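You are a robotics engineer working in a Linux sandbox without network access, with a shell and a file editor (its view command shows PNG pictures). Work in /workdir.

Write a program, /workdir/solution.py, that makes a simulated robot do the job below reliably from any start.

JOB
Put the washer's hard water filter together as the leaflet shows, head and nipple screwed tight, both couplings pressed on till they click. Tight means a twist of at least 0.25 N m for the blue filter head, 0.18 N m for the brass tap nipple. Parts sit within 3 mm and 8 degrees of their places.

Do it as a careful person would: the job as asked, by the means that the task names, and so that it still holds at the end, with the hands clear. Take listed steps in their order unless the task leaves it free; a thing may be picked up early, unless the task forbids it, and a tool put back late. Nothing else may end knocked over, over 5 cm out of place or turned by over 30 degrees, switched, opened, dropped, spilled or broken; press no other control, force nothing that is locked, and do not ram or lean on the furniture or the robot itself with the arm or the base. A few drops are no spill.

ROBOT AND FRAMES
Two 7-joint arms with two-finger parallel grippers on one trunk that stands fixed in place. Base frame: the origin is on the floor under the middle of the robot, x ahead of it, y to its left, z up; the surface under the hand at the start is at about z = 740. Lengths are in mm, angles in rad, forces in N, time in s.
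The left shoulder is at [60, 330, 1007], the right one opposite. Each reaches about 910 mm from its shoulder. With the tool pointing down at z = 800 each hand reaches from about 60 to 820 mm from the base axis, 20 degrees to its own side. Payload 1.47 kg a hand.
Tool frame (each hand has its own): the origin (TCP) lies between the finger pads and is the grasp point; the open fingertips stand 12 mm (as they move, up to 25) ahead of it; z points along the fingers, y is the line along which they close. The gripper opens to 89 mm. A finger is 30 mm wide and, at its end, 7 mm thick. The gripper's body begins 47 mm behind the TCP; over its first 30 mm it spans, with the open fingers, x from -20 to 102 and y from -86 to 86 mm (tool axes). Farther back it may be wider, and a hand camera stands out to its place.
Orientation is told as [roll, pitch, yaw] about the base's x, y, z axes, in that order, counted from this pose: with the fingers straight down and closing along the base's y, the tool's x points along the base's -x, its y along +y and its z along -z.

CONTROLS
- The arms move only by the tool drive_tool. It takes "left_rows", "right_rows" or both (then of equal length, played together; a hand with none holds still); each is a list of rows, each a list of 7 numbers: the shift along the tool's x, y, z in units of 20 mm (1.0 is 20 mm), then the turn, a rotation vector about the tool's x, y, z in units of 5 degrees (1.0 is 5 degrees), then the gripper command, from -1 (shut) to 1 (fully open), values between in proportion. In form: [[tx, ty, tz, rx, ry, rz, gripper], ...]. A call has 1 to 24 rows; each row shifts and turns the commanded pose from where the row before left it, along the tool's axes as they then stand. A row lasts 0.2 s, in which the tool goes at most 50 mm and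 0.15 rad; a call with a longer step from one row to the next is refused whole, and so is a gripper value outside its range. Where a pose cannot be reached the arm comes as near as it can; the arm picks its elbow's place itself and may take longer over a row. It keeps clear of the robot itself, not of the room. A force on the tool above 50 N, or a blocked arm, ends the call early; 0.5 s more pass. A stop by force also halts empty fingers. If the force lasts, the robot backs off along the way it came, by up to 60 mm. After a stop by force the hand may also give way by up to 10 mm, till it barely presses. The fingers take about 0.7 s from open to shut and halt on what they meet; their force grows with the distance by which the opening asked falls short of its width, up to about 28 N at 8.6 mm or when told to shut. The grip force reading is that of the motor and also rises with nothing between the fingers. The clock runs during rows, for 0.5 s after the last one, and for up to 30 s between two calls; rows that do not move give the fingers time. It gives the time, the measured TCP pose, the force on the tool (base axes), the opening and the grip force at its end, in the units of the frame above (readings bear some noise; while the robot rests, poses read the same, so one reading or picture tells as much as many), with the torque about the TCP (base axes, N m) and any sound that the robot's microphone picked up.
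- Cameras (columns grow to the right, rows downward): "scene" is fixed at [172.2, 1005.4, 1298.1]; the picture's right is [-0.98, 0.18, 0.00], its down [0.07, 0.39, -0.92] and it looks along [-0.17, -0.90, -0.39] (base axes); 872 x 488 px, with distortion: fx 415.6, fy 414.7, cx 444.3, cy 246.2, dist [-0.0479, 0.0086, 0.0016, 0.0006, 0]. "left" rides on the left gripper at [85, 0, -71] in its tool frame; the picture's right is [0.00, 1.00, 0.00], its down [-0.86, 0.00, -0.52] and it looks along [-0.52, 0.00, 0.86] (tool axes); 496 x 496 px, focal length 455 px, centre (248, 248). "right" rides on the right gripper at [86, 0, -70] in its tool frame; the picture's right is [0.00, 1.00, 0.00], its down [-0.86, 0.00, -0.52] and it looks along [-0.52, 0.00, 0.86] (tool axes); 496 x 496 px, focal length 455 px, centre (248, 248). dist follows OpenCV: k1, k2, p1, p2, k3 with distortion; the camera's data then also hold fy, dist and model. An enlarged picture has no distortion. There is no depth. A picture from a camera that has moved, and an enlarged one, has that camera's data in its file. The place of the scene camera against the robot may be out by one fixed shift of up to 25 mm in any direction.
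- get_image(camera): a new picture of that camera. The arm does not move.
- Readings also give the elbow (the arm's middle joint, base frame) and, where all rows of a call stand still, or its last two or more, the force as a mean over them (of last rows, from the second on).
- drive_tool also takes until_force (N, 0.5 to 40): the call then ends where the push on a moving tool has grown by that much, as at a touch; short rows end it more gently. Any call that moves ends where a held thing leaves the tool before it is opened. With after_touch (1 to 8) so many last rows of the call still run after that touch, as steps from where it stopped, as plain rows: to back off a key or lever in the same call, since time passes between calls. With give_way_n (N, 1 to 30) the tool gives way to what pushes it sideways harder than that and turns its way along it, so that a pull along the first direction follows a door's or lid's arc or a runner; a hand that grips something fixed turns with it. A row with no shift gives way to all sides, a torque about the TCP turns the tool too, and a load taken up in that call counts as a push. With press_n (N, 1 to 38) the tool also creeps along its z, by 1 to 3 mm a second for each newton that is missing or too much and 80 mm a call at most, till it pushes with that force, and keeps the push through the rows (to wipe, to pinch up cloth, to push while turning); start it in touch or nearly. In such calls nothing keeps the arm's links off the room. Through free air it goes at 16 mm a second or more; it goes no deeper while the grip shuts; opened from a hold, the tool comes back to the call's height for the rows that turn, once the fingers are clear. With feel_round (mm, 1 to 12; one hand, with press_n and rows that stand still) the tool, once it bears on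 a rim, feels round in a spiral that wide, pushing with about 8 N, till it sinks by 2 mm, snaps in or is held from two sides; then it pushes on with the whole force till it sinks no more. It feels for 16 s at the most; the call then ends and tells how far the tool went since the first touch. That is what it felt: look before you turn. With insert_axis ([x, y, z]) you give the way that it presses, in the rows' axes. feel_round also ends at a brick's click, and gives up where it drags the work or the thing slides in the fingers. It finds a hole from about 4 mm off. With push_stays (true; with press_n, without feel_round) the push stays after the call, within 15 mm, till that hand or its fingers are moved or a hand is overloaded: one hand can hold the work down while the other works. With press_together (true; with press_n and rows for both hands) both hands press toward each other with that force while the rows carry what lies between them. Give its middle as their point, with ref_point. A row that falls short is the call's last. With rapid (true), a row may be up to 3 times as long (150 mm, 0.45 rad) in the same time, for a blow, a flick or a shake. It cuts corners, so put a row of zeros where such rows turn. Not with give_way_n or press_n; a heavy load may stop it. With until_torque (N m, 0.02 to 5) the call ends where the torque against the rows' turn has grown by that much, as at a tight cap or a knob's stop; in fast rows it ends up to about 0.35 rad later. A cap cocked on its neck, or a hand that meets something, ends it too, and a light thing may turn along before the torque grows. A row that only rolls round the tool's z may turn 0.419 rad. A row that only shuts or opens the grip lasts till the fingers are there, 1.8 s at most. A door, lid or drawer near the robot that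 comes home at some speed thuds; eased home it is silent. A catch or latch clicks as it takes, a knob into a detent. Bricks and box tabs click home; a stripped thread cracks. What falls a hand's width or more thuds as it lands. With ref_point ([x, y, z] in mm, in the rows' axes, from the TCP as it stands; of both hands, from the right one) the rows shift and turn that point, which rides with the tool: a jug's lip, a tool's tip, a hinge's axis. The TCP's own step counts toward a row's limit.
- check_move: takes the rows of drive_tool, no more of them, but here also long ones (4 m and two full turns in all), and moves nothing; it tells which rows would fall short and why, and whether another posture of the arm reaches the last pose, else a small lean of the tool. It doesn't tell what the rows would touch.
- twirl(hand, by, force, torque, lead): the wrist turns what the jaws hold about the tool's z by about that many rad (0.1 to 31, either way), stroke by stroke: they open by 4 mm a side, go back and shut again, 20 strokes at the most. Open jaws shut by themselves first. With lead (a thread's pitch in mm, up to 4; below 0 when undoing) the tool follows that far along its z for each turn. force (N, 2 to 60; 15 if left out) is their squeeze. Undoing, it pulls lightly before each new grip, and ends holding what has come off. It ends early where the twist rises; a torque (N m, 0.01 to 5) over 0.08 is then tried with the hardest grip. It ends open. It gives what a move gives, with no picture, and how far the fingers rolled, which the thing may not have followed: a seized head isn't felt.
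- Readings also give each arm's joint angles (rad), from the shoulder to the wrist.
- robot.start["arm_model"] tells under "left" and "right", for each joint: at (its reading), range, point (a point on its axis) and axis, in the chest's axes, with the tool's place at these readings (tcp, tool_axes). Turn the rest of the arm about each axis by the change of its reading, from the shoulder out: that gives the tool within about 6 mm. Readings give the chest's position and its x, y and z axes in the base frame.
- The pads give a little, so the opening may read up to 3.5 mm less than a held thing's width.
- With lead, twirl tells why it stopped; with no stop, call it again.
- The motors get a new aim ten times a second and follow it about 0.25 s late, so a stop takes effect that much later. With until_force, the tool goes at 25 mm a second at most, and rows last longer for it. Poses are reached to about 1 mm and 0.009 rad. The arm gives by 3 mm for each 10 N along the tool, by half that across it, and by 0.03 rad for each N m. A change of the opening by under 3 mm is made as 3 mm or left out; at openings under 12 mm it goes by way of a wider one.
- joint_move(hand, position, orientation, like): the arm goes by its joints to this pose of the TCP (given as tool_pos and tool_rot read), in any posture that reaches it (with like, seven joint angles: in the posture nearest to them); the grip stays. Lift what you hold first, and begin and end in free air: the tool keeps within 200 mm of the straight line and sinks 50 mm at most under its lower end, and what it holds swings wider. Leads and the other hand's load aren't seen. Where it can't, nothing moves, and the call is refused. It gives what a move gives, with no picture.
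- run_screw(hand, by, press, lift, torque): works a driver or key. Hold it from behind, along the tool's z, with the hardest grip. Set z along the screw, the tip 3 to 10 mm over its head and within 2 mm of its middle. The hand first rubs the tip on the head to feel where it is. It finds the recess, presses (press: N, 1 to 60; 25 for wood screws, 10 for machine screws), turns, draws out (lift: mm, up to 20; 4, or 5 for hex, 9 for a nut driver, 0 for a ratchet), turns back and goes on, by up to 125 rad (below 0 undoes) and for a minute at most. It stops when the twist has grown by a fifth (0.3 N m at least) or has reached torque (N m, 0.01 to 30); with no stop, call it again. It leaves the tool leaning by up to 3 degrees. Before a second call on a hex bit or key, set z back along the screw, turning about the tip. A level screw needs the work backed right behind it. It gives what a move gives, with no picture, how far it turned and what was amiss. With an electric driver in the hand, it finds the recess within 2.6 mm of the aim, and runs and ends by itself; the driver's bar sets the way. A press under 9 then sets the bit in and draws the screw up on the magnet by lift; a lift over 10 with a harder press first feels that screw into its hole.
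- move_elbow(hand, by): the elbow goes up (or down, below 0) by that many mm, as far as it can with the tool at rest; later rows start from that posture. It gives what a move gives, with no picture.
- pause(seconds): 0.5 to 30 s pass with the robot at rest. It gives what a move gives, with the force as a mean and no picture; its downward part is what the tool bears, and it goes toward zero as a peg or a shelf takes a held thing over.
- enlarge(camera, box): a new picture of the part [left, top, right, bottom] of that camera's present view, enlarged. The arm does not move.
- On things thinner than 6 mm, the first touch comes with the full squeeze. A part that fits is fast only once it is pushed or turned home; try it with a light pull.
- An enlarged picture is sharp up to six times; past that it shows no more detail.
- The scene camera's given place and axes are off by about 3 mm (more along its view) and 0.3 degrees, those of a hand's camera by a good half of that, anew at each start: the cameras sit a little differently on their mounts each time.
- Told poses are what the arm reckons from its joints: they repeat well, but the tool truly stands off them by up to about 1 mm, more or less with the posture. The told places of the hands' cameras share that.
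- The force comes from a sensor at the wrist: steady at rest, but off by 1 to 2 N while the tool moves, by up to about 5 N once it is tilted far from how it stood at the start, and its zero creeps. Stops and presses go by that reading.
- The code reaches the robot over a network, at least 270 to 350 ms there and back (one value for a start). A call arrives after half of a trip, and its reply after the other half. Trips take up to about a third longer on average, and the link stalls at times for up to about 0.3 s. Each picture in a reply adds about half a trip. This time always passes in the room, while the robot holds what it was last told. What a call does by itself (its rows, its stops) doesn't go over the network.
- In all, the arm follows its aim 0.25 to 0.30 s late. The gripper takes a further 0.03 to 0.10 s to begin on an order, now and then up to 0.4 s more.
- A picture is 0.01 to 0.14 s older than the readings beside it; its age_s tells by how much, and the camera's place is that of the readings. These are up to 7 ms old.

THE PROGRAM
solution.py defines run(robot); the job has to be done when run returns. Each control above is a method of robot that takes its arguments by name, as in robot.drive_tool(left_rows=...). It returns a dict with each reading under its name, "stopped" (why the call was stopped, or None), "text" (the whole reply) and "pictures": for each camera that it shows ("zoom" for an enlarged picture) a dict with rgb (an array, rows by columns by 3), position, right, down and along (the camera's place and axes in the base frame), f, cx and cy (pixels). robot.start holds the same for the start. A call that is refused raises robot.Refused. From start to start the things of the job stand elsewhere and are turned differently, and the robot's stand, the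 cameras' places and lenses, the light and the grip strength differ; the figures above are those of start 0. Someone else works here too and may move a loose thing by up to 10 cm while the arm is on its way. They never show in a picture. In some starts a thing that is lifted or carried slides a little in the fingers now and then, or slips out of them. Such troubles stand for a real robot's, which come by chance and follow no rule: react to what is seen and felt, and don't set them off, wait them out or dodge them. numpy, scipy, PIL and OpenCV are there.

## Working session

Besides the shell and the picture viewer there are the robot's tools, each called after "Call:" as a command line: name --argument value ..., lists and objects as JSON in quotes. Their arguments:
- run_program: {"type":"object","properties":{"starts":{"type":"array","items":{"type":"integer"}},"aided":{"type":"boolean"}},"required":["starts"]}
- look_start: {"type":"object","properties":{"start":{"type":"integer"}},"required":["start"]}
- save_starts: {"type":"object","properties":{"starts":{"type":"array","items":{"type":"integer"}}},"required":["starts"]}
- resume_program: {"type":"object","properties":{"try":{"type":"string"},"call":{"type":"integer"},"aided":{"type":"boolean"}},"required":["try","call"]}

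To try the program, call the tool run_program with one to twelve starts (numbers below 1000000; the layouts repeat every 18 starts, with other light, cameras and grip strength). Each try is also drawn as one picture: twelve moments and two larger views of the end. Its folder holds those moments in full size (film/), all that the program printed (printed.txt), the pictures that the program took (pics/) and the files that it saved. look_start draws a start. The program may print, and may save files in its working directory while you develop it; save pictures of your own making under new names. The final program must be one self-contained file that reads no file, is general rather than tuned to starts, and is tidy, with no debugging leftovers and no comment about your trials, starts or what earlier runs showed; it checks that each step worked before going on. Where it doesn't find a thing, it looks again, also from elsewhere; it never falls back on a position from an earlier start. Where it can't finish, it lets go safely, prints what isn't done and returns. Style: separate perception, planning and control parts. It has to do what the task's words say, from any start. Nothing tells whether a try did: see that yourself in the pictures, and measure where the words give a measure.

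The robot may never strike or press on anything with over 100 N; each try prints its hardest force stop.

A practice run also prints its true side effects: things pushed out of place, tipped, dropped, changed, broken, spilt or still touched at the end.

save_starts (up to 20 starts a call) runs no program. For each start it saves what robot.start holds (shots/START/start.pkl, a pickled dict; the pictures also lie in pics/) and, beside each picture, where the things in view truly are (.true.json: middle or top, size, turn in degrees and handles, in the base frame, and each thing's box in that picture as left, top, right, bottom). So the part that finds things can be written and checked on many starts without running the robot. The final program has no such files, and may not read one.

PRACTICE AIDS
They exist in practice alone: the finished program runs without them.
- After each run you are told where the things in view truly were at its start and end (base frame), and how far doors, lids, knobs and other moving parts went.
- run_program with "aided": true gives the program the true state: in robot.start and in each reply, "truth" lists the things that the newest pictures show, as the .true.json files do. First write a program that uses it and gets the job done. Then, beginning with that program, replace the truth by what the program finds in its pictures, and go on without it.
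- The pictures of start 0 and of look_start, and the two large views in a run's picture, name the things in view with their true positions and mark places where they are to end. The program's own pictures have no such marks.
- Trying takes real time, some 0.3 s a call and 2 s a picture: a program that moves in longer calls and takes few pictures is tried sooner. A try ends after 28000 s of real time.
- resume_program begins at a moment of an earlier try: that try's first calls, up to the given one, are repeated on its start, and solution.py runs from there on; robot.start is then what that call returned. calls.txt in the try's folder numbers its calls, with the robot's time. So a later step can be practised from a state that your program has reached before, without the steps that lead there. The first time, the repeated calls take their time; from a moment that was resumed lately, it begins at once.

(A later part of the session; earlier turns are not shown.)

```bash
cd /workdir; cat dev/lg.sh dev/resume.sh dev/build.sh; ls runs | tail -30; grep -nE "TROUBLE|REFUSED|TAKE_OFF|TAMP|PRESS_AG|CRASH|END" runs/031_start106/log.txt | cut -c1-200
```

```text
#!/bin/bash
# lg.sh run from to
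awk -v a=$2 -v b=$3 '$1>=a && $1<=b' /workdir/runs/$1/log.txt | sed -E 's/ T \[[^]]*\]//; s/stopped in row ([0-9]+) \([a-z]+ hand\): the (force|torque)[^|]*/STOP\1 /; s/^ *([0-9]+) +[0-9.]+ +/\1 /; s/ moved \[[^]]*\]//; s/  +/ /g' | cut -c1-${W:-170}
#!/bin/bash
# resume.sh run call [tries] [experiment.py]
cd /workdir; dev/build.sh ${3:-3} >/dev/null
awk -v n=$2 '$1==n{b=$3} END{if(b=="")exit 1; print "_BLOB = \"" b "\"; _N0 = " n}' runs/$1/ckpt.txt >> solution.py || echo NO CHECKPOINT
[ -n "$4" ] && cat $4 >> solution.py; wc -c solution.py
#!/bin/bash
# usage: build.sh [tries]  (no argument: the clean program)
cd /workdir; cat src/[0-5]_*.py > solution.py
if [ -n "$1" ]; then cat dev/trace.py >> solution.py; echo "_TRIES = $1" >> solution.py; fi
python3 -c "import ast,sys; ast.parse(open('/workdir/solution.py').read())" && wc -l solution.py
024_start38
025_start32
026_start32
027_start32
028_start32
029_start39
029_start40
029_start41
029_start42
029_start43
029_start44
029_start45
029_start46
029_start47
029_start48
029_start54
029_start56
030_start44
031_start100
031_start103
031_start104
031_start105
031_start106
031_start107
031_start109
031_start113
031_start115
031_start117
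031_start119
031_start98
2:   0    0.0 REFUSED joint_move right [ 430. -200. 1060.] [   0.     0.  -162.8] [ 0.3 -0.3  0.   2.1  0.   1.4  0. ] it found no way there; nothing moved
199: 171  346.5 REFUSED joint_move right [252.2 243.2 933.1] [  0.  -23.8 -35.4] [ 1.4  0.6  0.   1.3 -0.4  1.4 -1. ] it found no way there; nothing moved
201: 172  348.2 REFUSED joint_move right [252.2 243.2 933.1] [  0.  -23.8 -35.4] [ 1.4  0.6  0.   1.3 -0.4  1.4 -1. ] it found no way there; nothing moved
202: 172  348.2 REFUSED joint_move right [244.8 221.1 985. ] [  0.  -23.8 -35.4] [ 1.4  0.5  0.   1.3 -0.4  1.5 -1.1] it found no way there; nothing moved
204: 173  350.3 REFUSED joint_move right [252.2 243.2 933.1] [  0.  -23.8 -35.4] [ 1.4  0.6  0.   1.3 -0.4  1.4 -1. ] it found no way there; nothing moved
205: 173  350.3 REFUSED joint_move right [252.2 243.2 985. ] [  0.  -23.8 -35.4] [ 1.4  0.6  0.   1.1 -0.4  1.6 -1.1] it found no way there; nothing moved
206: 173  350.3 REFUSED joint_move right [ 235.5  193.4 1050. ] [  0.  -23.8 -35.4] [ 1.4  0.4  0.   1.3 -0.4  1.6 -1.1] it found no way there; nothing moved
207: 173  350.3 TROUBLE NoWay no clear way for the right hand
216: 176  353.9 TAKE_OFF sealing ring sealing ring@[341.4 180.2 839.7] t0 h75
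225: 184  373.5 TROUBLE Trouble the fingers missed the sealing ring
236: 189  383.0 TAKE_OFF sealing ring sealing ring@[342.6 183.  836.7] t19 h180
243: 195  397.9 TROUBLE Trouble the fingers missed the sealing ring
254: 200  406.5 TAKE_OFF sealing ring sealing ring@[343.  180.6 836.9] t0 h76
261: 206  422.2 TROUBLE Trouble the fingers missed the sealing ring
383: 301  684.6 REFUSED joint_move right [ 446.7 -131.6  802.9] [  0.  -32.8 120. ] [0.2 0.3 0.  2.2 0.7 0.9 0.8] it found no way there; nothing moved
385: 302  687.0 REFUSED joint_move right [ 446.7 -131.6  802.9] [  0.  -32.8 120. ] [0.2 0.3 0.  2.2 0.7 0.9 0.8] it found no way there; nothing moved
505: 403  975.3 REFUSED joint_move right [ 529.6 -116.6  835. ] [ -0.   58.9 -60. ] [ 0.1  0.7  0.   1.7  0.9  1.5 -2.5] it found no way there; nothing moved
506: 403  975.3 REFUSED joint_move right [ 529.6 -116.6  875. ] [ -0.   58.9 -60. ] [ 0.1  0.6  0.   1.7  0.9  1.5 -2.4] it found no way there; nothing moved
507: 403  975.3 REFUSED joint_move right [ 529.6 -116.6  925. ] [ -0.   58.9 -60. ] [ 0.1  0.5  0.   1.7  0.9  1.6 -2.3] it found no way there; nothing moved
509: 404  978.6 REFUSED joint_move right [ 529.6 -116.6  798.4] [ -0.   58.9 -60. ] [ 0.1  0.8  0.   1.7  0.9  1.4 -2.5] it found no way there; nothing moved
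510: 404  978.6 REFUSED joint_move right [ 529.6 -116.6  985. ] [ -0.   58.9 -60. ] [ 0.   0.4  0.   1.6  0.9  1.7 -2.2] it found no way there; nothing moved
511: 404  978.6 REFUSED joint_move right [ 529.6 -116.6 1050. ] [ -0.   58.9 -60. ] [ 0.   0.4  0.   1.5  0.9  1.8 -2.1] it found no way there; nothing moved
512: 404  978.6 TROUBLE NoWay no clear way for the right hand
531: 416 1002.6 REFUSED joint_move right [ 468.8 -155.2  835. ] [  0.  51. -60.] [ 0.   0.4  0.   2.   0.8  1.3 -2.5] it found no way there; nothing moved
532: 416 1002.6 REFUSED joint_move right [ 468.8 -155.2  875. ] [  0.  51. -60.] [ 0.   0.3  0.   2.   0.8  1.4 -2.5] it found no way there; nothing moved
534: 417 1005.5 REFUSED joint_move right [ 468.8 -155.2  802.2] [  0.  51. -60.] [ 0.1  0.5  0.   2.   0.8  1.3 -2.6] it found no way there; nothing moved
572: 451 1078.1 END 10 cpu 77
```

```bash
cd /workdir; cat dev/trace.py; sed -n 262,285p src/3_planning.py
```

```text
# ---------------- dev trace ----------------
import pickle as _pk, time as _tm, traceback as _tb, json as _js
np.set_printoptions(precision=1, suppress=True, linewidth=200)
_L = open("log.txt", "w"); _S = {"n": 0, "pic": 0, "truth": {}, "fits": [], "depth": 0, "clock": 0}
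_TN = {'steel strainer': STRAINER, 'white pleated cartridge': WHITE_CARTRIDGE, 'green divider': DIVIDER, 'orange descaler cartridge': ORANGE_CARTRIDGE, 'black sealing ring': RING, 'blue filter head': HEAD, 'red screen washer': WASHER, 'brass tap nipple': NIPPLE, 'yellow hose coupling': YELLOW_COUPLING, 'grey hose coupling': GREY_COUPLING, 'clear filter bowl': BOWL}
def _log(*a):
    print(f"{_S['n']:4d} {_S['clock']:6.1f}", *a, file=_L, flush=True)
_call = Link.call
def _traced(self, control, **k):
    try:
        r = _call(self, control, **k)
    except Trouble as e:
        _log("REFUSED", control, k.get("hand"), np.array(k.get("position", 0)), np.array(k.get("orientation", 0)) / DEG, np.array(k.get("like", 0)), str(e)[24:]); raise
    _S["n"] += 1; _S["clock"] = r.get("clock", _S["clock"])
    if control in ("get_image", "enlarge"):
        _S["pic"] += 1
        t = r.get("truth") or []
        t = t["things"] if isinstance(t, dict) else t
        _S["truth"] = {_TN[x["name"]]: x for x in t if x["name"] in _TN}
        return r
    side = k.get("hand") or ("left" if "left_rows" in k else "right")
    extra = [l for l in r["text"].split("\n") if l and not l.startswith(("left_", "right_", "chest", "clock", "head pan", "left joints", "right joints"))]
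    rows = k.get(side + "_rows"); R = Rotation.from_euler("xyz", r[side + "_tool_rot"]).as_matrix() @ TOOL_DOWN
    what = f"rows{len(rows)} g{(rows[-1][6] + 1) * 44.5:.0f}" + "".join(f" {a[6]}{v:.2g}" for a, v in k.items() if a.startswith("until")) if rows else control[:5]
    dq = f" dq{np.abs(np.array(k['like']) - r[side + '_joint angles']).max():.2f}" if "like" in k else ""
    _log("   ", side[0].upper(), what, r[side + "_tool_pos"], f"h{heading_of(R[:, 0]) / DEG:.0f} l{angle_between(-R[:, 2], UP) / DEG:.0f}{dq}", "F", r[side + "_wrist_force"], "T", r[side + "_wrist_torque"], "o", r[side + "_opening"], " | ".join(e[:18] if e.startswith("stopped in row") and "as was asked" in e else e[:170] for e in extra))
    return r
Link.call = _traced
_vinit = View.__init__
def _vi(self, picture, lens, tool, opening, focus):
    self.rec = dict(pic=_S["pic"], mount=(lens.mount.p, lens.mount.R), cast=lens.cast, error=lens.error, calibrated=lens.calibrated, opening=opening, focus=focus, covers=None)
    self.truth = _S["truth"]; _vinit(self, picture, lens, tool, opening, focus); self.rec["covers"] = []; self.rec["shift"] = camera_pose(picture).p - self.told.p; self.rec["resid"] = (lens.offsets[-1], turn_between(tool.R, self.tool.R), tool.R)
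View.__init__ = _vi
_vc = View.cover
def _cover(self, points, margin=0.0):
    if self.rec["covers"] is not None: self.rec["covers"].append((points, margin))
    _vc(self, points, margin)
View.cover = _cover
def _flat(t): return (t.part.name, t.pose.p, t.pose.R, t.match)
def _wrapfit(name):
    f = globals()[name]
    def g(view, thing, *a):
        _S["depth"] += 1
        try: out = f(view, thing, *a)
        finally: _S["depth"] -= 1
        if _S["depth"]: return out
        w, b = out, thing
        if name == "fit_in_hand": w, b = (Thing(t.part, view.tool @ t.pose) for t in (out, thing))
        part = BOWL if out.part in (FLANGE, SPIGOT, ROD) else out.part
        t = view.truth.get(part); note = ""
        if t:
            c = np.array(t["centre"], float); m = w.middle
            if part is BOWL:
                c = c + (36 if out.part is SPIGOT else -20) * level(t["yaw"] * DEG); c[2] = m[2]
            note = f"err {m - c} true tilt {t['tilt']}" + (f" yaw {t['yaw']}" if part is BOWL else "")
        _log(f"  {name} p{view.rec['pic']} {out.part.name} m{out.match:.2f} at {w.middle} tilt {w.tilt / DEG:.1f} h{w.heading / DEG:.0f} moved {w.middle - b.middle}", note)
        _S["fits"].append(dict(view.rec, fn=name, thing=_flat(thing), args=() if name == "identify" else a, out=_flat(out), truth=t))
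        return out
    globals()[name] = g
for _n in ("identify", "recheck", "fit_landmark", "fit_in_hand", "fit_height", "fit_caught"): _wrapfit(_n)
def _show(x):
    if isinstance(x, Step): return x.part.name
    if isinstance(x, Part): return x.name
    if isinstance(x, Hand): return x.side
    if isinstance(x, Thing): return f"{x.part.name}@{x.middle} t{x.tilt / DEG:.0f} h{x.heading / DEG:.0f}"
    if isinstance(x, Grasp): return f"{x.hand.side} {x.load.part.name} cost {x.cost:.1f}"
    return ""
def _wrapm(cls, name):
    f = getattr(cls, name)
    def g(self, *a):
        _log(f"{name.upper()}", *map(_show, a))
        try: return f(self, *a)
        except Trouble as e:
            if not getattr(e, "told", 0): _log("TROUBLE", type(e).__name__, e); e.told = 1
            raise
    setattr(cls, name, g)
for _c, _ns in ((Job, "fit station_bowl"), (Worker, "take set_down seat screw steady_bowl make_safe press_again tamp take_off"), (Scout, "survey inspect")):
    for _n in _ns.split(): _wrapm(_c, _n)
_cal = Lens.calibrate
def _calib(self, s):
    r = _cal(self, s); _log("CALIBRATED", f"{r:.2f}", self.error[:3], self.error[3:] * 1000); return r
Lens.calibrate = _calib
# checkpoints
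import io as _io, base64 as _b64, zlib as _zl
def _named():
    d = {k: v for k, v in globals().items() if isinstance(v, (Part, Step)) or (isinstance(v, type) and v.__module__ == Job.__module__)}
    d.update({f"step{i}": s for i, s in enumerate(LEAFLET)}); return d
def _dumps(job):
    ids = {id(v): k for k, v in _named().items()}; ids[id(job.planner.hands[0].link.robot)] = "robot"; ids[id(job.planner.hands[0].link.reading)] = "reading"
    ids[id(job.world.room.cells)] = "cells"; ids[id(job.world.room.colours)] = "colours"
    class P(_pk.Pickler):
        def persistent_id(self, o): return ids.get(id(o))
    f = _io.BytesIO(); P(f).dump(job); return _b64.b64encode(_zl.compress(f.getvalue())).decode()
def _loads(blob, robot):
    d = dict(_named(), robot=robot, reading=robot.start, cells=Room().cells, colours=[])
    class U(_pk.Unpickler):
        def persistent_load(self, k): return d[k]
    return U(_io.BytesIO(_zl.decompress(_b64.b64decode(blob)))).load()
def _ckpt(cls, name):
    f = getattr(cls, name)
    def g(self, *a):
        if _S.get("job"): open("ckpt.txt", "a").write(f"{_S['n']} {name} {_dumps(_S['job'])}\n")
        return f(self, *a)
    setattr(cls, name, g)
for _c, _n in ((Job, "fit"), (Worker, "seat"), (Worker, "screw")): _ckpt(_c, _n)
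_pi = Scout.peer_in
def _peer(self, step):
    out = _pi(self, step); t = _S["truth"].get(step.part); _log("PEER", step.part.name, out, t and (t["centre"], t["tilt"])); return out
Scout.peer_in = _peer
_sr = shows_ribs
def shows_ribs(view, strainer):
    pixels = np.round(view.project(strainer.pose.apply(Solid.around(15.0, 2.8, np.arange(0, 360, 4) * DEG)))).astype(int)
    _log(f"  ribs p{view.rec['pic']} {np.median(np.abs(np.diff(view.tone[..., 1][tuple(np.clip(pixels, 0, len(view.tone) - 1).T[::-1])]))):.2f}"); return _sr(view, strainer)
_ps = paint_share
def paint_share(v, p, k):
    r = _ps(v, p, k); _log(f"  paint p{v.rec['pic']} {PAINTS[k]} {r:.2f}"); return r
_BLOB = None; _EXP = None
def run(robot):
    if _BLOB:
        job = _loads(_BLOB, robot); globals()["_RESUMED"] = 1; Scout.survey = lambda self: None; _S["n"] = _N0
    else: job = _MAKE(robot) if "_MAKE" in globals() else Job(robot)
    job.TRIES = _TRIES; _S["job"] = None
    try:
        if _EXP: _EXP(job)
        else:
            _S["job"] = job
            job.run()
    except Exception:
        _log("CRASH", _tb.format_exc()); print(_tb.format_exc()[-900:])
    r = job.world.room
    _log("END", len(job.done), f"cpu {_tm.process_time():.0f}")
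    _pk.dump(dict(fits=_S["fits"], room=(r.near, r.wall, r.back, r.clutter)), open("fits.pkl", "wb"))
        lowest = points[..., 2].min(0)
        for x, y, radius, top in self.world.posts(ignore):
            low = points[:, lowest < top + 40]
            beside, above = np.hypot(low[..., 0] - x, low[..., 1] - y) - radius, low[..., 2] - top
            gaps.append(np.where((beside > 0) & (above > 0), np.hypot(beside, above), np.maximum(beside, above)))
            beside, above = np.hypot(centres[..., 0] - x, centres[..., 1] - y), np.maximum(centres[..., 2] - top, 0)
            gaps.append(np.hypot(beside, above) - radii - radius)
        return np.min([gap.min(1, initial=np.inf) for gap in gaps], 0)

    def rate(self, hand, poses, opening, least=3.0, **surroundings):
        """How awkward each pose is for the hand: inf where it is out of reach or has too little room."""
        angles, costs = hand.arm.solve(poses)
        places, frames = np.array([pose.p for pose in poses]), np.array([pose.R for pose in poses])
        costs += 6 * ramp(-hand.arm.side * places[:, 1], 180, 380)
        for end in (pose for its_hand, pose in self.dead_ends if its_hand is hand):
            costs += 25 * ((np.linalg.norm(places - end.p, axis=1) < 40) & (np.sum(frames * end.R, (1, 2)) > 2.6))
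        some = np.flatnonzero(np.isfinite(costs))
        if len(some):
            gaps = self.clearance(hand, angles[some], opening, [poses[i] for i in some], **surroundings)
            costs[some] += np.where(gaps < least, np.inf, 12 * np.exp(-np.maximum(gaps, 0) / 11))
        return costs

    def rate_landings(self, hand, poses, opening, ignore=(), load=None):
        """As `rate`, for poses to which the hand comes along its fingers."""
```

```bash
cd /workdir; W=210 dev/lg.sh 031_start106 158 216
```

```text
158 R rows10 g19 f5 [502.7, 39.7, 778.9] h105 l0 F [-0.9, -1.1, 4.1] o 18.8 
159 R rows1 g5 [502.4, 40.0, 778.6] h105 l0 F [-0.9, -1.1, 3.1] o 8.1 
160 R rows3 g5 [502.9, 39.7, 804.8] h105 l0 F [0.3, -0.5, -0.1] o 8.1 
160 SEAT right sealing ring
161 R joint [363.2, 180.7, 930.1] h90 l0 dq0.04 F [0.2, -0.4, 0.1] o 8.1 
162 fit_landmark p54 rod m0.79 at [339.1 181.2 840.3] tilt 0.0 h75 err [-0.3 0.5 0. ] true tilt 0 yaw 74.0
163 fit_in_hand p55 sealing ring m0.51 at [340.5 181. 907.1] tilt 3.0 h-15 err [-1.5 1. -0.9] true tilt 5
164 R rows5 g5 f6 [351.3, 181.4, 882.9] h90 l15 F [0.2, -0.4, 0.2] o 8.1 
165 R rows1 g5 [350.9, 180.3, 881.6] h90 l15 F [0.0, -0.5, -0.1] o 8.1 
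166 R rows7 g5 f3.5 [350.9, 180.7, 873.6] h90 l15 F [0.2, -0.5, 0.4] o 8.1 
167 R rows6 g5 [357.9, 181.1, 874.1] h90 l15 F [-0.8, -0.6, 0.6] o 8.1 
168 R rows10 g5 f3.5 [362.0, 181.1, 868.6] h90 l6 F [-0.2, -0.8, 1.4] o 8.1 stopped in row 10 
169 R rows1 g20 [361.9, 181.0, 868.3] h90 l6 F [0.1, -0.2, 0.2] o 20.3 
170 R rows7 g20 [353.9, 181.0, 942.0] h90 l6 F [0.2, -0.5, 0.1] o 20.3 
170 INSPECT sealing ring
171 R rows1 g89 [354.0, 181.0, 942.3] h90 l6 F [0.0, -0.4, 0.0] o 88.7 
171 REFUSED joint_move right [252.2 243.2 933.1] [ 0. -23.8 -35.4] [ 1.4 0.6 0. 1.3 -0.4 1.4 -1. ] it found no way there; nothing moved
172 R joint [353.7, 180.5, 985.1] h90 l6 dq0.01 F [0.1, -0.3, -0.1] o 88.7 
172 REFUSED joint_move right [252.2 243.2 933.1] [ 0. -23.8 -35.4] [ 1.4 0.6 0. 1.3 -0.4 1.4 -1. ] it found no way there; nothing moved
172 REFUSED joint_move right [244.8 221.1 985. ] [ 0. -23.8 -35.4] [ 1.4 0.5 0. 1.3 -0.4 1.5 -1.1] it found no way there; nothing moved
173 R joint [353.5, 181.2, 1050.2] h90 l6 dq0.00 F [0.0, -0.5, 0.2] o 88.7 
173 REFUSED joint_move right [252.2 243.2 933.1] [ 0. -23.8 -35.4] [ 1.4 0.6 0. 1.3 -0.4 1.4 -1. ] it found no way there; nothing moved
173 REFUSED joint_move right [252.2 243.2 985. ] [ 0. -23.8 -35.4] [ 1.4 0.6 0. 1.1 -0.4 1.6 -1.1] it found no way there; nothing moved
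173 REFUSED joint_move right [ 235.5 193.4 1050. ] [ 0. -23.8 -35.4] [ 1.4 0.4 0. 1.3 -0.4 1.6 -1.1] it found no way there; nothing moved
173 TROUBLE NoWay no clear way for the right hand
173 MAKE_SAFE
173 FIT sealing ring
173 INSPECT sealing ring
174 R joint [233.1, 163.3, 933.0] h-170 l24 dq0.07 F [0.1, -0.6, 0.0] o 88.7 
175 recheck p56 filter bowl m0.65 at [341.3 180.9 791. ] tilt 0.0 h75 err [-1.8 0.4 0. ] true tilt 0 yaw 76.0
176 fit_height p57 sealing ring m0.53 at [341.4 180.2 839.7] tilt 0.2 h75 err [-1.6 -0.8 3.7] true tilt 12
176 paint p57 black 0.00
176 fit_caught p57 sealing ring m0.00 at [342.2 180.7 835.8] tilt 19.8 h-150 err [-0.8 -0.3 -0.2] true tilt 12
176 TAKE_OFF sealing ring sealing ring@[341.4 180.2 839.7] t0 h75
177 L rows1 g21 [260.1, 529.9, 1079.9] h-50 l0 F [0.0, 0.0, 0.4] o 21.2 
178 R joint [430.3, -199.8, 1059.6] h80 l0 dq0.01 F [0.0, -0.6, 0.2] o 88.7 
179 R joint [280.3, -365.6, 1079.9] h80 l0 dq0.04 F [0.3, -0.4, 0.2] o 88.7 
180 L joint [357.8, 163.1, 942.3] h-135 l0 dq0.00 F [0.3, -0.1, 0.4] o 21.2 
181 R pause [280.2, -365.5, 1079.9] h80 l0 F [0.2, -0.5, 0.1] o 88.7 
182 L rows1 g21 [357.4, 163.4, 927.7] h-135 l0 F [0.0, -0.3, 0.6] o 21.2 
183 L rows10 g21 f5 [358.1, 163.4, 867.2] h-135 l0 F [0.1, -0.4, 0.3] o 21.2 
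184 L rows1 g5 [358.1, 163.4, 867.2] h-135 l0 F [0.1, -0.2, 0.4] o 4.9 
184 TROUBLE Trouble the fingers missed the sealing ring
184 MAKE_SAFE
185 L rows6 g5 f15 [357.6, 163.8, 923.2] h-135 l0 F [-0.3, -0.2, 0.3] o 4.9 
185 FIT sealing ring
185 INSPECT sealing ring
186 L rows1 g89 [357.6, 163.8, 923.0] h-135 l0 F [-0.1, -0.3, 0.6] o 88.7 
187 L joint [333.2, 287.2, 932.9] h94 l24 dq0.02 F [0.0, -0.2, 0.1] o 88.7 
188 recheck p58 filter bowl m0.68 at [343. 180.8 791. ] tilt 0.0 h76 err [-0.1 0.2 0. ] true tilt 0 yaw 76.0
189 fit_height p59 sealing ring m0.47 at [343. 180.7 837.1] tilt 0.0 h76 err [-0. -0.3 1.1] true tilt 11
189 paint p59 black 0.47
189 fit_caught p59 sealing ring m0.47 at [342.6 183. 836.7] tilt 19.4 h180 err [-0.4 2. 0.7] true tilt 11
189 TAKE_OFF sealing ring sealing ring@[342.6 183. 836.7] t19 h180
190 L rows1 g21 [333.2, 287.1, 932.9] h94 l24 F [0.0, -0.1, 0.2] o 20.9 
191 L joint [365.4, 183.0, 942.4] h-90 l0 dq0.02 F [0.0, -0.6, 0.2] o 20.9 
192 R pause [280.2, -365.5, 1079.9] h80 l0 F [0.1, -0.3, 0.2] o 88.7 
193 L rows1 g21 [365.7, 183.0, 927.7] h-90 l0 F [0.1, -0.4, 0.1] o 20.9 
194 L rows10 g21 f5 [365.7, 183.0, 867.5] h-90 l0 F [0.2, -0.3, 0.1] o 20.9 
195 L rows1 g5 [365.7, 182.9, 867.8] h-90 l0 F [0.4, -0.3, 0.4] o 5.2 
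195 TROUBLE Trouble the fingers missed the sealing ring
195 MAKE_SAFE
196 L rows6 g5 f15 [365.3, 183.6, 922.8] h-90 l0 F [-0.1, -0.3, 0.3] o 5.2 
196 FIT sealing ring
196 INSPECT sealing ring
197 L rows1 g89 [365.4, 183.5, 922.9] h-90 l0 F [-0.2, -0.4, 0.3] o 88.7 
198 L joint [351.5, 287.3, 933.2] h86 l24 dq0.02 F [-0.3, -0.4, 0.0] o 88.7 
199 recheck p60 filter bowl m0.65 at [343.1 180.6 791. ] tilt 0.0 h76 err [-0. 0. 0.] true tilt 0 yaw 76.0
200 fit_height p61 sealing ring m0.48 at [343. 180.6 836.9] tilt 0.1 h76 err [ 0. -0.4 0.9] true tilt 12
200 paint p61 black 0.32
200 fit_caught p61 sealing ring m0.00 at [343.2 183.8 836.9] tilt 21.0 h-180 err [0.2 2.8 0.9] true tilt 12
200 TAKE_OFF sealing ring sealing ring@[343. 180.6 836.9] t0 h76
201 L rows1 g21 [351.5, 287.2, 933.2] h86 l24 F [-0.1, -0.1, 0.0] o 20.3 
202 L joint [359.6, 164.2, 942.2] h-135 l0 dq0.04 F [-0.3, 0.0, 0.2] o 20.3 
203 R pause [280.2, -365.5, 1079.9] h80 l0 F [0.0, -0.3, 0.1] o 88.7 
204 L rows1 g21 [359.1, 164.3, 927.5] h-135 l0 F [-0.1, -0.5, 0.7] o 20.3 
205 L rows10 g21 f5 [359.4, 164.0, 867.8] h-135 l0 F [-0.2, -0.3, 0.6] o 20.3 
206 L rows1 g5 [359.5, 163.9, 867.9] h-135 l0 F [-0.4, -0.2, 0.6] o 5.2 
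206 TROUBLE Trouble the fingers missed the sealing ring
206 MAKE_SAFE
207 L rows6 g5 f15 [359.4, 163.8, 923.4] h-135 l0 F [-0.3, -0.1, 0.7] o 5.2 
207 FIT sealing ring
207 INSPECT sealing ring
208 L rows1 g89 [359.3, 163.8, 923.0] h-135 l0 F [-0.2, 0.0, 0.5] o 88.7 
209 L joint [261.6, 111.4, 932.8] h-140 l24 dq0.02 F [-0.3, -0.1, 0.7] o 88.7 
210 recheck p62 filter bowl m0.59 at [343.2 180.7 791. ] tilt 0.0 h76 err [0.1 0.1 0. ] true tilt 0 yaw 76.0
211 fit_height p63 sealing ring m0.47 at [343.4 180.4 828.2] tilt 0.2 h76 err [0.4 0.4 0.2] true tilt 0
211 paint p63 black 0.00
211 fit_caught p63 sealing ring m0.00 at [340.7 178.4 836.2] tilt 22.5 h-180 err [-2.3 -1.6 8.2] true tilt 0
211 FIT filter head
211 STATION_BOWL
211 TAKE left filter head cost 1.6
212 L rows1 g73 [261.9, 111.4, 932.8] h-140 l24 F [-0.2, -0.1, 0.8] o 72.8 
213 L joint [421.1, -67.0, 840.2] h-150 l0 dq0.04 F [0.2, -0.3, 0.7] o 72.8 
214 recheck p64 filter head m0.81 at [421.1 -69.2 755.5] tilt 0.0 h-0 err [ 0.1 -0.2 0.5] true tilt 0
215 L rows1 g73 [420.8, -68.8, 826.0] h-150 l0 F [0.0, -0.6, 0.5] o 72.8 
216 L rows10 g73 f5 [421.2, -69.7, 766.0] h-150 l0 F [-0.3, -0.4, 0.7] o 72.8 
```

```bash
cd /workdir; grep -nE "TROUBLE|TAKE_OFF|TAMP|PRESS_AG|CRASH|END" runs/031_start103/log.txt | cut -c1-140 | head -30; grep -n "SEAT.*ring" runs/031_start103/log.txt
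```

```text
195: 166  313.9 TAKE_OFF sealing ring sealing ring@[407.2 118.2 836.6] t18 h120
203: 173  332.0 TROUBLE Trouble the sealing ring has slipped
215: 179  340.0 TAKE_OFF sealing ring sealing ring@[409.6 122.1 837.5] t15 h120
223: 186  355.6 TROUBLE Trouble the sealing ring has slipped
235: 192  366.7 TAKE_OFF sealing ring sealing ring@[411.8 120.6 837. ] t22 h120
252: 207  397.4 TROUBLE Trouble the sealing ring sat askew
269: 218  417.3 TROUBLE Trouble the sealing ring has slipped
304: 255  507.6 TAKE_OFF sealing ring sealing ring@[411.7 118.6 837.3] t1 h67
311: 261  523.8 TROUBLE Trouble the fingers missed the sealing ring
328: 269  533.4 TROUBLE Trouble the sealing ring is not on its seat
354: 300  619.2 TAKE_OFF sealing ring sealing ring@[412.3 118.9 837.3] t1 h67
362: 307  636.2 TROUBLE Trouble the fingers missed the sealing ring
373: 312  642.8 TAKE_OFF sealing ring sealing ring@[412.4 119.  838.1] t0 h66
381: 319  660.3 TROUBLE Trouble the fingers missed the sealing ring
398: 327  674.9 TAKE_OFF sealing ring sealing ring@[412.1 118.6 837.4] t1 h67
405: 333  691.2 TROUBLE Trouble the fingers missed the sealing ring
409: 335  700.0 END 4 cpu 79
177: 152  290.6 SEAT left sealing ring
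264: 214  413.5 SEAT left sealing ring
```

```bash
cd /workdir; for f in runs/02[0-9]_start*/log.txt runs/031_*/log.txt; do awk -v f=$f '/SEAT.*ring/{s=1; n=$1} s&&/fit_in_hand.*ring/{h=$0; sub(/.*ring /,"",h); sub(/ at .*tilt [0-9.]+ h/," h",h); sub(/moved[^]]*\]/,"",h)} s&&/rows10 g[0-9]+ f3.5/{r=$0; sub(/.*\] h/,"h",r); sub(/T \[[^]]*\]/,"",r); r=substr(r,1,70)} s&&/fit_height.*ring/{t=$0; sub(/.*true tilt/,"tilt",t); print substr(f,6,13), n, t, "|", h, "|", r; s=0}' $f; done
```

```text
022_start0/lo 253 tilt 0 | m0.56 h-0  err [0.3 1.1 0.1] true tilt 2 | h-105 l3 F [-0.9, -0.7, 1.9]  o 8.1 
022_start1/lo 145 tilt 21 | m0.53 h0  err [ 1.5 -0.1 -1. ] true tilt 2 | h15 l4 F [0.0, 0.0, 1.2]  o 8.1 stopped in row 10 
022_start5/lo 164 tilt 0 | m0.60 h-0  err [ 1.2 -0.1 -2.2] true tilt 8 | h120 l1 F [0.1, -0.2, 0.3]  o 8.4 
022_start8/lo 145 tilt 13 | m0.62 h-16  err [-1.2 -0.8 -0.7] true tilt 0 | h-16 l3 F [0.1, -0.4, 0.4]  o 8.0 stopped in row 10 
024_start31/l 174 tilt 19 | m0.53 h0  err [-1.   0.4 -0.8] true tilt 1 | h0 l3 F [-0.4, 0.6, 1.2]  o 8.1 stopped in row 10 
024_start32/l 148 tilt 21 | m0.52 h-0  err [-1.8  2.  -0. ] true tilt 1 | h0 l4 F [0.0, 0.1, 0.8]  o 8.0 stopped in row 9 (
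024_start33/l 157 tilt 0 | m0.58 h-1  err [-1.1 -0.8  0.6] true tilt 0 | h-166 l4 F [-0.1, 0.0, 0.3]  o 8.1 stopped in row 9 (
024_start34/l 172 tilt 17 | m0.38 h-15  err [-0.6 -0.1 -1.6] true tilt 7 | h90 l3 F [-0.1, 0.2, 0.6]  o 8.4 stopped in row 10 
024_start35/l 181 tilt 19 | m0.53 h0  err [ 1.1 -0.9  0.3] true tilt 1 | h0 l6 F [-0.1, 0.7, -0.3]  o 8.0 stopped in row 7 (
024_start36/l 146 tilt 22 | m0.50 h0  err [ 0.8  1.4 -0.5] true tilt 3 | h-45 l4 F [-0.5, 0.3, 0.9]  o 8.4 stopped in row 10 
024_start37/l 148 tilt 19 | m0.47 h-1  err [ 0.6  1.5 -0.1] true tilt 0 | h14 l4 F [0.0, 0.3, 0.1]  o 7.6 stopped in row 9 (
024_start38/l 143 tilt 18 | m0.50 h-0  err [ 1.9 -1.4  1.3] true tilt 1 | h-0 l7 F [0.1, 0.1, -0.5]  o 8.0 stopped in row 6 (
028_start32/l 148 tilt 0 | m0.55 h-0  err [-1.1  3.1  0.3] true tilt 0 | h-0 l4 F [0.2, -0.3, 0.7]  o 8.3 stopped in row 9 (
029_start39/l 144 tilt 0 | m0.46 h1  err [-0.7  1.4 -0.3] true tilt 1 | h1 l3 F [-0.6, 0.4, 0.1]  o 8.0 stopped in row 10 
029_start40/l 163 tilt 0 | m0.56 h2  err [ 0.4 -0.4 -0.5] true tilt 3 | h-43 l5 F [0.1, 0.2, 0.2]  o 8.4 stopped in row 9 (
029_start41/l 161 tilt 12 | m0.56 h1  err [ 1.4 -0.4  1.1] true tilt 6 | h121 l1 F [-0.2, 0.3, 0.5]  o 7.9 stopped in row 10 
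029_start42/l 169 tilt 0 | m0.61 h1  err [0.3 0.4 1. ] true tilt 1 | h-119 l7 F [0.4, -0.1, 0.4]  o 8.7 stopped in row 8 (
029_start43/l 151 tilt 0 | m0.56 h-0  err [ 0.2 -0.3 -0.7] true tilt 1 | h60 l6 F [0.0, 0.0, -0.4]  o 8.8 stopped in row 8 (
029_start44/l 148 tilt 0 | m0.58 h-13  err [-0.8  0.5  0.7] true tilt 0 | h-13 l5 F [0.1, -0.2, 1.0]  o 8.2 stopped in row 10 
029_start45/l 163 tilt 0 | m0.50 h2  err [ 0.5 -0.  -0.9] true tilt 0 | h2 l3 F [0.4, 0.5, 0.7]  o 7.5 stopped in row 10 
029_start46/l 154 tilt 0 | m0.58 h-4  err [ 0.3 -1.2 -0.2] true tilt 0 | h-169 l4 F [0.3, -0.2, 0.6]  o 8.8 stopped in row 9 (
029_start47/l 147 tilt 0 | m0.57 h-1  err [-0.2  0.4  0.2] true tilt 1 | h-0 l7 F [0.0, 1.0, 0.9]  o 8.7 stopped in row 8 (
029_start48/l 150 tilt 0 | m0.61 h15  err [ 0.2 -0.6 -0.4] true tilt 1 | h-165 l3 F [-0.4, -0.1, 0.6]  o 8.3 stopped in row 10 
029_start54/l 158 tilt 0 | m0.60 h0  err [-0.7  0.9  0. ] true tilt 4 | h-45 l6 F [0.0, -0.1, 0.9]  o 8.1 stopped in row 10 
029_start56/l 144 tilt 0 | m0.54 h0  err [ 1.7  0.5 -0.3] true tilt 1 | h0 l5 F [-1.0, 0.0, 0.5]  o 8.0 stopped in row 9 (
031_start100/ 163 tilt 0 | m0.51 h-5  err [-0.7  0.5 -0.3] true tilt 0 | h-5 l3 F [0.6, -0.4, 0.2]  o 8.1 stopped in row 10 
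031_start103/ 152 tilt 15 | m0.53 h0  err [ 0.1  0.6 -0.6] true tilt 2 | h0 l4 F [-0.3, 0.0, 0.6]  o 8.1 stopped in row 9 (
031_start103/ 214 tilt 149 | m0.22 h5  err [-51.7 -37.2 144.9] true tilt 131 | h0 l4 F [-0.3, 0.0, 0.6]  o 8.1 stopped in row 9 (
031_start104/ 156 tilt 0 | m0.55 h0  err [-0.5  0.3 -0.3] true tilt 1 | h0 l6 F [0.2, 0.2, 0.5]  o 8.3 stopped in row 9 (
031_start105/ 151 tilt 0 | m0.58 h0  err [-0.6 -1.1  0. ] true tilt 0 | h-165 l3 F [-0.4, 0.3, 1.3]  o 7.6 stopped in row 10 
031_start106/ 160 tilt 12 | m0.51 h-15  err [-1.5  1.  -0.9] true tilt 5 | h90 l6 F [-0.2, -0.8, 1.4]  o 8.1 stopped in row 10 
031_start107/ 165 tilt 0 | m0.53 h3  err [-1.1  0.2  0.5] true tilt 1 | h3 l3 F [-0.4, 0.7, 1.7]  o 8.0 stopped in row 10 
031_start109/ 152 tilt 0 | m0.52 h0  err [-0.2  1.4 -0.3] true tilt 0 | h15 l3 F [-0.3, -0.2, 0.6]  o 7.9 stopped in row 10 
031_start113/ 152 tilt 0 | m0.65 h47  err [ 0.3  1.7 -0.2] true tilt 1 | h-73 l8 F [-0.8, 0.0, 2.1]  o 8.5 
031_start115/ 169 tilt 0 | m0.55 h-0  err [-0.6 -0.6 -0.1] true tilt 1 | h60 l4 F [0.3, -0.5, 0.4]  o 8.8 stopped in row 9 (
031_start117/ 157 tilt 0 | m0.52 h-0  err [-0.2  1.5 -0.9] true tilt 1 | h-0 l5 F [-0.3, 0.2, -0.2]  o 8.0 stopped in row 9 (
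031_start119/ 171 tilt 0 | m0.57 h-0  err [-0.5  0.  -0.1] true tilt 1 | h0 l6 F [0.3, 0.1, 0.0]  o 8.8 stopped in row 9 (
031_start98/l 158 tilt 0 | m0.55 h-14  err [-0.4  0.1 -0.4] true tilt 0 | h-14 l3 F [0.2, 0.8, 0.5]  o 8.3 stopped in row 10 
```

```bash
cd /workdir; W=200 dev/lg.sh 031_start103 152 222
```

```text
152 L rows3 g5 [553.3, -50.6, 805.4] h0 l0 F [0.5, 0.0, -0.4] o 8.1 
152 SEAT left sealing ring
153 L joint [408.1, 95.7, 928.1] h0 l0 dq0.02 F [-0.1, -0.1, -0.3] o 8.1 
154 fit_landmark p51 rod m0.87 at [407.8 118.9 840.3] tilt 0.0 h75 err [-0. 0.2 0. ] true tilt 0 yaw 75.0
155 fit_in_hand p52 sealing ring m0.53 at [408.1 118.6 906.4] tilt 0.0 h0 err [ 0.1 0.6 -0.6] true tilt 2
156 L rows5 g5 f6 [407.3, 105.9, 882.0] h0 l12 F [-0.2, 0.2, -0.1] o 8.1 
157 L rows1 g5 [408.8, 105.5, 882.0] h0 l12 F [0.0, 0.1, -0.1] o 8.1 
158 L rows7 g5 f3.5 [408.1, 105.3, 873.6] h0 l12 F [-0.1, 0.1, 0.0] o 8.1 
159 L rows6 g5 [407.9, 98.7, 873.6] h0 l12 F [0.1, 1.2, 0.5] o 8.1 
160 L rows10 g5 f3.5 [407.8, 94.1, 867.1] h0 l4 F [-0.3, 0.0, 0.6] o 8.1 stopped in row 9 (
161 L rows1 g20 [407.7, 94.8, 867.2] h0 l4 F [0.1, 0.2, -0.3] o 20.3 
162 L rows7 g20 [407.7, 98.7, 941.1] h0 l4 F [0.1, 0.1, -0.2] o 20.3 
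162 INSPECT sealing ring
163 L rows1 g89 [407.8, 99.9, 942.3] h0 l4 F [0.0, 0.0, 0.0] o 88.4 
164 L joint [389.6, 224.5, 932.9] h100 l24 dq0.01 F [0.1, 0.0, -0.1] o 88.4 
165 recheck p53 filter bowl m0.66 at [407.7 116.5 791. ] tilt 0.0 h75 err [0.2 0.7 0. ] true tilt 0 yaw 74.0
166 fit_height p54 sealing ring m0.50 at [407.3 116.4 842. ] tilt 0.2 h75 err [-0.7 0.4 5. ] true tilt 15
166 paint p54 black 0.99
166 fit_caught p54 sealing ring m0.66 at [407.2 118.2 836.6] tilt 18.1 h120 err [-0.8 2.2 -0.4] true tilt 15
166 TAKE_OFF sealing ring sealing ring@[407.2 118.2 836.6] t18 h120
167 L rows1 g21 [389.7, 224.2, 932.9] h100 l24 F [-0.1, 0.3, -0.1] o 20.9 
168 L joint [418.3, 97.9, 942.4] h-150 l0 dq0.03 F [-0.2, 0.3, -0.2] o 20.9 
169 R pause [279.8, -365.2, 1079.8] h80 l0 F [-0.4, -0.4, 0.1] o 88.7 
170 L rows1 g21 [418.9, 98.8, 927.8] h-150 l0 F [0.6, 0.6, -0.3] o 20.9 
171 L rows10 g21 f5 [418.5, 98.1, 867.4] h-150 l0 F [0.0, 0.4, 0.1] o 20.9 
172 L rows1 g5 [418.2, 98.2, 867.5] h-150 l0 F [-0.3, -0.1, -0.1] o 7.2 
173 L rows3 g5 [419.2, 98.2, 874.9] h-150 l0 F [0.2, 0.4, 0.0] o 4.1 stopped in row 3 (left hand): the held thing left the tool; the commanded pose is now the measured one
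173 TROUBLE Trouble the sealing ring has slipped
173 MAKE_SAFE
174 L rows1 g0 [419.1, 98.3, 874.8] h-150 l0 F [0.2, 0.3, -0.1] o 0.0 
175 L rows6 g0 f15 [419.0, 98.5, 930.1] h-150 l0 F [0.0, 0.2, -0.2] o 0.0 
175 FIT sealing ring
175 INSPECT sealing ring
176 L rows1 g89 [418.9, 98.7, 929.7] h-150 l0 F [0.3, 0.1, -0.2] o 88.7 
177 L joint [302.5, 98.3, 933.2] h-170 l24 dq0.01 F [-0.4, 0.4, 0.0] o 88.7 
178 recheck p55 filter bowl m0.65 at [409.7 121.7 791. ] tilt 0.0 h65 err [ 0.2 -0.2 0. ] true tilt 0 yaw 65.0
179 fit_height p56 sealing ring m0.47 at [409.7 121.9 837.4] tilt 0.9 h65 err [ 0.7 -0.1 0.4] true tilt 15
179 paint p56 black 0.94
179 fit_caught p56 sealing ring m0.78 at [409.6 122.1 837.5] tilt 14.9 h120 err [0.6 0.1 0.5] true tilt 15
179 TAKE_OFF sealing ring sealing ring@[409.6 122.1 837.5] t15 h120
180 L rows1 g21 [302.4, 98.1, 933.3] h-170 l24 F [0.1, 0.4, -0.2] o 21.2 
181 L joint [420.5, 102.1, 942.5] h-150 l0 dq0.01 F [0.1, 0.4, -0.1] o 21.2 
182 R pause [279.8, -365.2, 1079.8] h80 l0 F [-0.3, -0.3, 0.0] o 88.7 
183 L rows1 g21 [421.5, 101.7, 927.7] h-150 l0 F [0.2, 0.3, -0.2] o 21.2 
184 L rows10 g21 f5 [421.7, 102.0, 867.4] h-150 l0 F [0.3, 0.4, -0.2] o 21.2 
185 L rows1 g5 [421.6, 102.1, 867.3] h-150 l0 F [0.5, 0.2, 0.0] o 8.1 
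186 L rows3 g5 [421.0, 102.1, 874.7] h-150 l0 F [0.2, 0.2, 0.0] o 4.1 stopped in row 3 (left hand): the held thing left the tool; the commanded pose is now the measured one
186 TROUBLE Trouble the sealing ring has slipped
186 MAKE_SAFE
187 L rows1 g0 [421.0, 102.2, 874.7] h-150 l0 F [0.3, 0.3, 0.0] o 0.0 
188 L rows6 g0 f15 [420.9, 102.5, 930.4] h-150 l0 F [0.0, 0.3, -0.1] o 0.0 
188 FIT sealing ring
188 INSPECT sealing ring
189 L rows1 g89 [420.9, 102.5, 930.1] h-150 l0 F [0.2, 0.3, -0.1] o 88.7 
190 L joint [391.2, 226.9, 933.1] h101 l24 dq0.02 F [0.9, 0.0, -0.5] o 88.7 
191 recheck p57 filter bowl m0.65 at [411.4 121.8 791. ] tilt 0.0 h65 err [-0.1 1. 0. ] true tilt 0 yaw 65.0
192 fit_height p58 sealing ring m0.41 at [411.6 121.8 830. ] tilt 0.9 h65 err [-0.4 -0.2 -8. ] true tilt 20
192 paint p58 black 0.82
192 fit_caught p58 sealing ring m0.76 at [411.8 120.6 837. ] tilt 21.5 h120 err [-0.2 -1.4 -1. ] true tilt 20
192 TAKE_OFF sealing ring sealing ring@[411.8 120.6 837. ] t22 h120
193 L rows1 g21 [391.1, 226.6, 933.3] h100 l24 F [0.1, 0.3, -0.3] o 20.9 
194 L joint [422.6, 101.1, 942.5] h-150 l0 dq0.01 F [0.1, 0.3, 0.2] o 20.9 
195 R pause [279.8, -365.2, 1079.7] h80 l0 F [-0.4, 0.2, 0.1] o 88.7 
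196 L rows1 g21 [423.2, 101.2, 927.5] h-150 l0 F [0.3, 0.2, -0.1] o 20.9 
197 L rows10 g21 f5 [423.5, 100.7, 867.7] h-150 l0 F [0.0, 0.4, 0.1] o 20.9 
198 L rows1 g5 [423.3, 100.8, 867.5] h-150 l0 F [-0.4, 0.3, 0.2] o 9.3 
199 L rows3 g5 [423.4, 100.9, 874.7] h-150 l0 F [-0.3, 0.5, -0.2] o 9.3 
200 R pause [279.8, -365.2, 1079.7] h80 l0 F [-0.4, 0.0, 0.1] o 88.7 
201 L rows5 g5 [423.3, 101.1, 915.1] h-150 l0 F [0.1, 0.2, 0.0] o 9.3 
202 fit_in_hand p59 sealing ring m0.61 at [411.9 121. 885.9] tilt 18.3 h120 err [-0.1 1. 0.9] true tilt 19
202 SET_DOWN left sealing ring@[600. 180. 742.5] t0 h90
203 L joint [599.1, 149.7, 835.2] h179 l19 dq0.01 F [0.2, 0.1, 0.3] o 9.3 
204 L joint [598.9, 148.9, 790.7] h179 l19 dq0.01 F [-0.1, 0.5, -0.2] o 9.3 
205 L rows13 g5 f3.5 [599.6, 149.2, 767.0] h179 l18 F [0.1, 0.3, 0.5] o 9.3 stopped in row 7 (
206 L rows1 g19 [600.1, 148.9, 767.6] h179 l18 F [1.1, 1.1, 2.2] o 19.1 
207 L rows7 g19 [596.7, 125.0, 837.9] h179 l18 F [0.2, 0.3, 0.0] o 19.1 
207 TROUBLE Trouble the sealing ring sat askew
207 MAKE_SAFE
208 L rows6 g19 f15 [595.2, 107.5, 890.8] h179 l18 F [0.1, 0.4, 0.2] o 19.1 
208 FIT sealing ring
208 STATION_BOWL
208 TAKE left sealing ring cost 0.7
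209 L joint [600.2, 156.7, 839.9] h0 l0 dq0.03 F [0.1, 0.3, 0.2] o 19.1 
210 recheck p60 sealing ring m0.82 at [599.4 179.9 742.5] tilt 0.0 h-0 err [-0.6 0.9 0.5] true tilt 0
211 L rows1 g19 [599.2, 156.6, 824.7] h0 l0 F [-0.4, 0.1, 0.0] o 19.1 
212 L rows10 g19 f5 [599.6, 156.5, 765.0] h0 l0 F [-0.5, 0.6, 1.2] o 19.1 
213 L rows1 g5 [599.6, 156.6, 764.8] h0 l0 F [-0.2, 0.2, 0.3] o 8.4 
214 L rows3 g5 [599.0, 157.1, 792.1] h0 l0 F [0.1, 0.6, -0.4] o 8.4 
214 SEAT left sealing ring
215 L joint [412.8, 98.2, 929.0] h5 l0 dq0.07 F [-0.1, 0.3, -0.4] o 8.4 
216 fit_landmark p61 rod m0.87 at [411.9 118.9 840.3] tilt 0.0 h65 err [-0.3 0.3 0. ] true tilt 0 yaw 67.0
217 fit_in_hand p62 sealing ring m0.22 at [411.3 121.8 906.9] tilt 0.2 h5 err [-51.7 -37.2 144.9] true tilt 131
218 L rows5 g5 f6 [413.3, 98.5, 927.7] h5 l0 F [-0.1, 0.1, -0.4] o 3.5 stopped in row 1 (left hand): the held thing left the tool; the commanded pose is now the measured one
218 TROUBLE Trouble the sealing ring has slipped
218 MAKE_SAFE
219 L rows1 g0 [413.5, 98.8, 927.7] h5 l0 F [0.3, 0.2, 0.2] o 0.0 
220 L rows6 g0 f15 [412.9, 98.6, 983.7] h5 l0 F [0.2, 0.2, 0.1] o 0.0 
220 FIT sealing ring
221 L rows1 g89 [413.0, 98.4, 983.3] h5 l0 F [0.3, 0.4, 0.0] o 88.7 
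222 L joint [346.6, 98.4, 1031.2] h180 l11 dq0.04 F [0.3, 0.1, 0.0] o 88.7 
```

```bash
cd /workdir; grep -E "has slipped|left the tool" runs/02[2-9]_start*/log.txt runs/031_*/log.txt | grep -v TROUBLE | sed -E 's/ T \[[^]]*\]//; s/runs\///; s/\/log.txt:/ /; s/ +/ /g; s/stopped in row.*//; s/stopped.*//' | cut -c1-120; echo; grep -E "has slipped" runs/02[2-9]_start*/log.txt runs/031_*/log.txt | sed -E 's/runs\///; s/\/log.txt:/ /; s/ +/ /g'
```

```text
022_start0 218 374.5 R joint [393.8, 39.8, 804.9] h135 l0 dq0.18 F [-0.3, 0.0, 0.1] o 26.0 
022_start3 146 268.0 L rows3 g5 [571.4, 9.7, 807.4] h-0 l0 F [-0.1, -0.6, -0.3] o 4.4 
022_start3 161 298.7 L joint [360.2, -0.4, 930.6] h-5 l1 dq0.13 F [-0.2, -0.2, -0.2] o 4.0 heard: thud | 
022_start5 150 278.3 R rows3 g5 [729.3, -19.5, 806.0] h120 l10 F [0.1, 0.2, 0.4] o 4.1 
024_start34 395 943.7 L rows3 g11 [529.1, -101.0, 813.4] h45 l18 F [0.8, -0.4, 0.3] o 11.5 
024_start38 463 970.1 L rows3 g11 [466.7, 187.5, 878.0] h75 l28 F [0.3, 0.2, -0.9] o 11.2 
029_start40 33 88.2 R rows3 g44 [602.5, -273.0, 863.4] h-1 l0 F [-0.9, 0.2, -0.2] o 46.1 
029_start40 264 603.4 R joint [605.7, -225.1, 833.0] h-90 l30 dq0.03 F [-0.4, -0.6, 0.1] o 17.1 
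029_start41 35 88.2 R joint [666.6, -107.4, 904.5] h30 l0 dq1.94 F [0.1, 0.9, 0.6] o 43.9 
029_start48 172 354.7 R joint [446.7, 136.2, 928.4] h76 l0 dq0.02 F [0.0, 0.5, -0.6] o 43.5 
031_start103 173 332.0 L rows3 g5 [419.2, 98.2, 874.9] h-150 l0 F [0.2, 0.4, 0.0] o 4.1 
031_start103 186 355.6 L rows3 g5 [421.0, 102.1, 874.7] h-150 l0 F [0.2, 0.2, 0.0] o 4.1 
031_start103 218 417.3 L rows5 g5 f6 [413.3, 98.5, 927.7] h5 l0 F [-0.1, 0.1, -0.4] o 3.5 
031_start113 329 828.4 R rows13 g15 f3.5 [640.3, -281.4, 774.8] h-90 l60 F [2.0, 2.4, -1.1] o 15.6 
031_start115 336 833.6 R joint [557.3, -236.6, 841.0] h70 l22 dq3.07 F [0.0, 0.2, 1.2] o 15.1 
031_start98 325 786.9 R rows3 g15 [622.9, -274.4, 798.8] h91 l30 F [1.6, 1.2, 0.1] o 15.5 

022_start0 218 374.5 TROUBLE Trouble the orange cartridge has slipped
022_start3 146 268.0 TROUBLE Trouble the sealing ring has slipped
022_start3 161 298.7 TROUBLE Trouble the sealing ring has slipped
022_start5 150 278.3 TROUBLE Trouble the sealing ring has slipped
024_start34 395 943.7 TROUBLE Trouble the grey coupling has slipped
024_start38 463 970.1 TROUBLE Trouble the grey coupling has slipped
029_start40 264 603.4 TROUBLE Trouble the tap nipple has slipped
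029_start41 35 88.2 TROUBLE Trouble the filter bowl has slipped
029_start48 172 354.7 TROUBLE Trouble the filter head has slipped
031_start103 173 332.0 TROUBLE Trouble the sealing ring has slipped
031_start103 186 355.6 TROUBLE Trouble the sealing ring has slipped
031_start103 218 417.3 TROUBLE Trouble the sealing ring has slipped
031_start113 329 828.4 TROUBLE Trouble the yellow coupling has slipped
031_start115 336 833.6 TROUBLE Trouble the yellow coupling has slipped
031_start98 325 786.9 TROUBLE Trouble the yellow coupling has slipped
```

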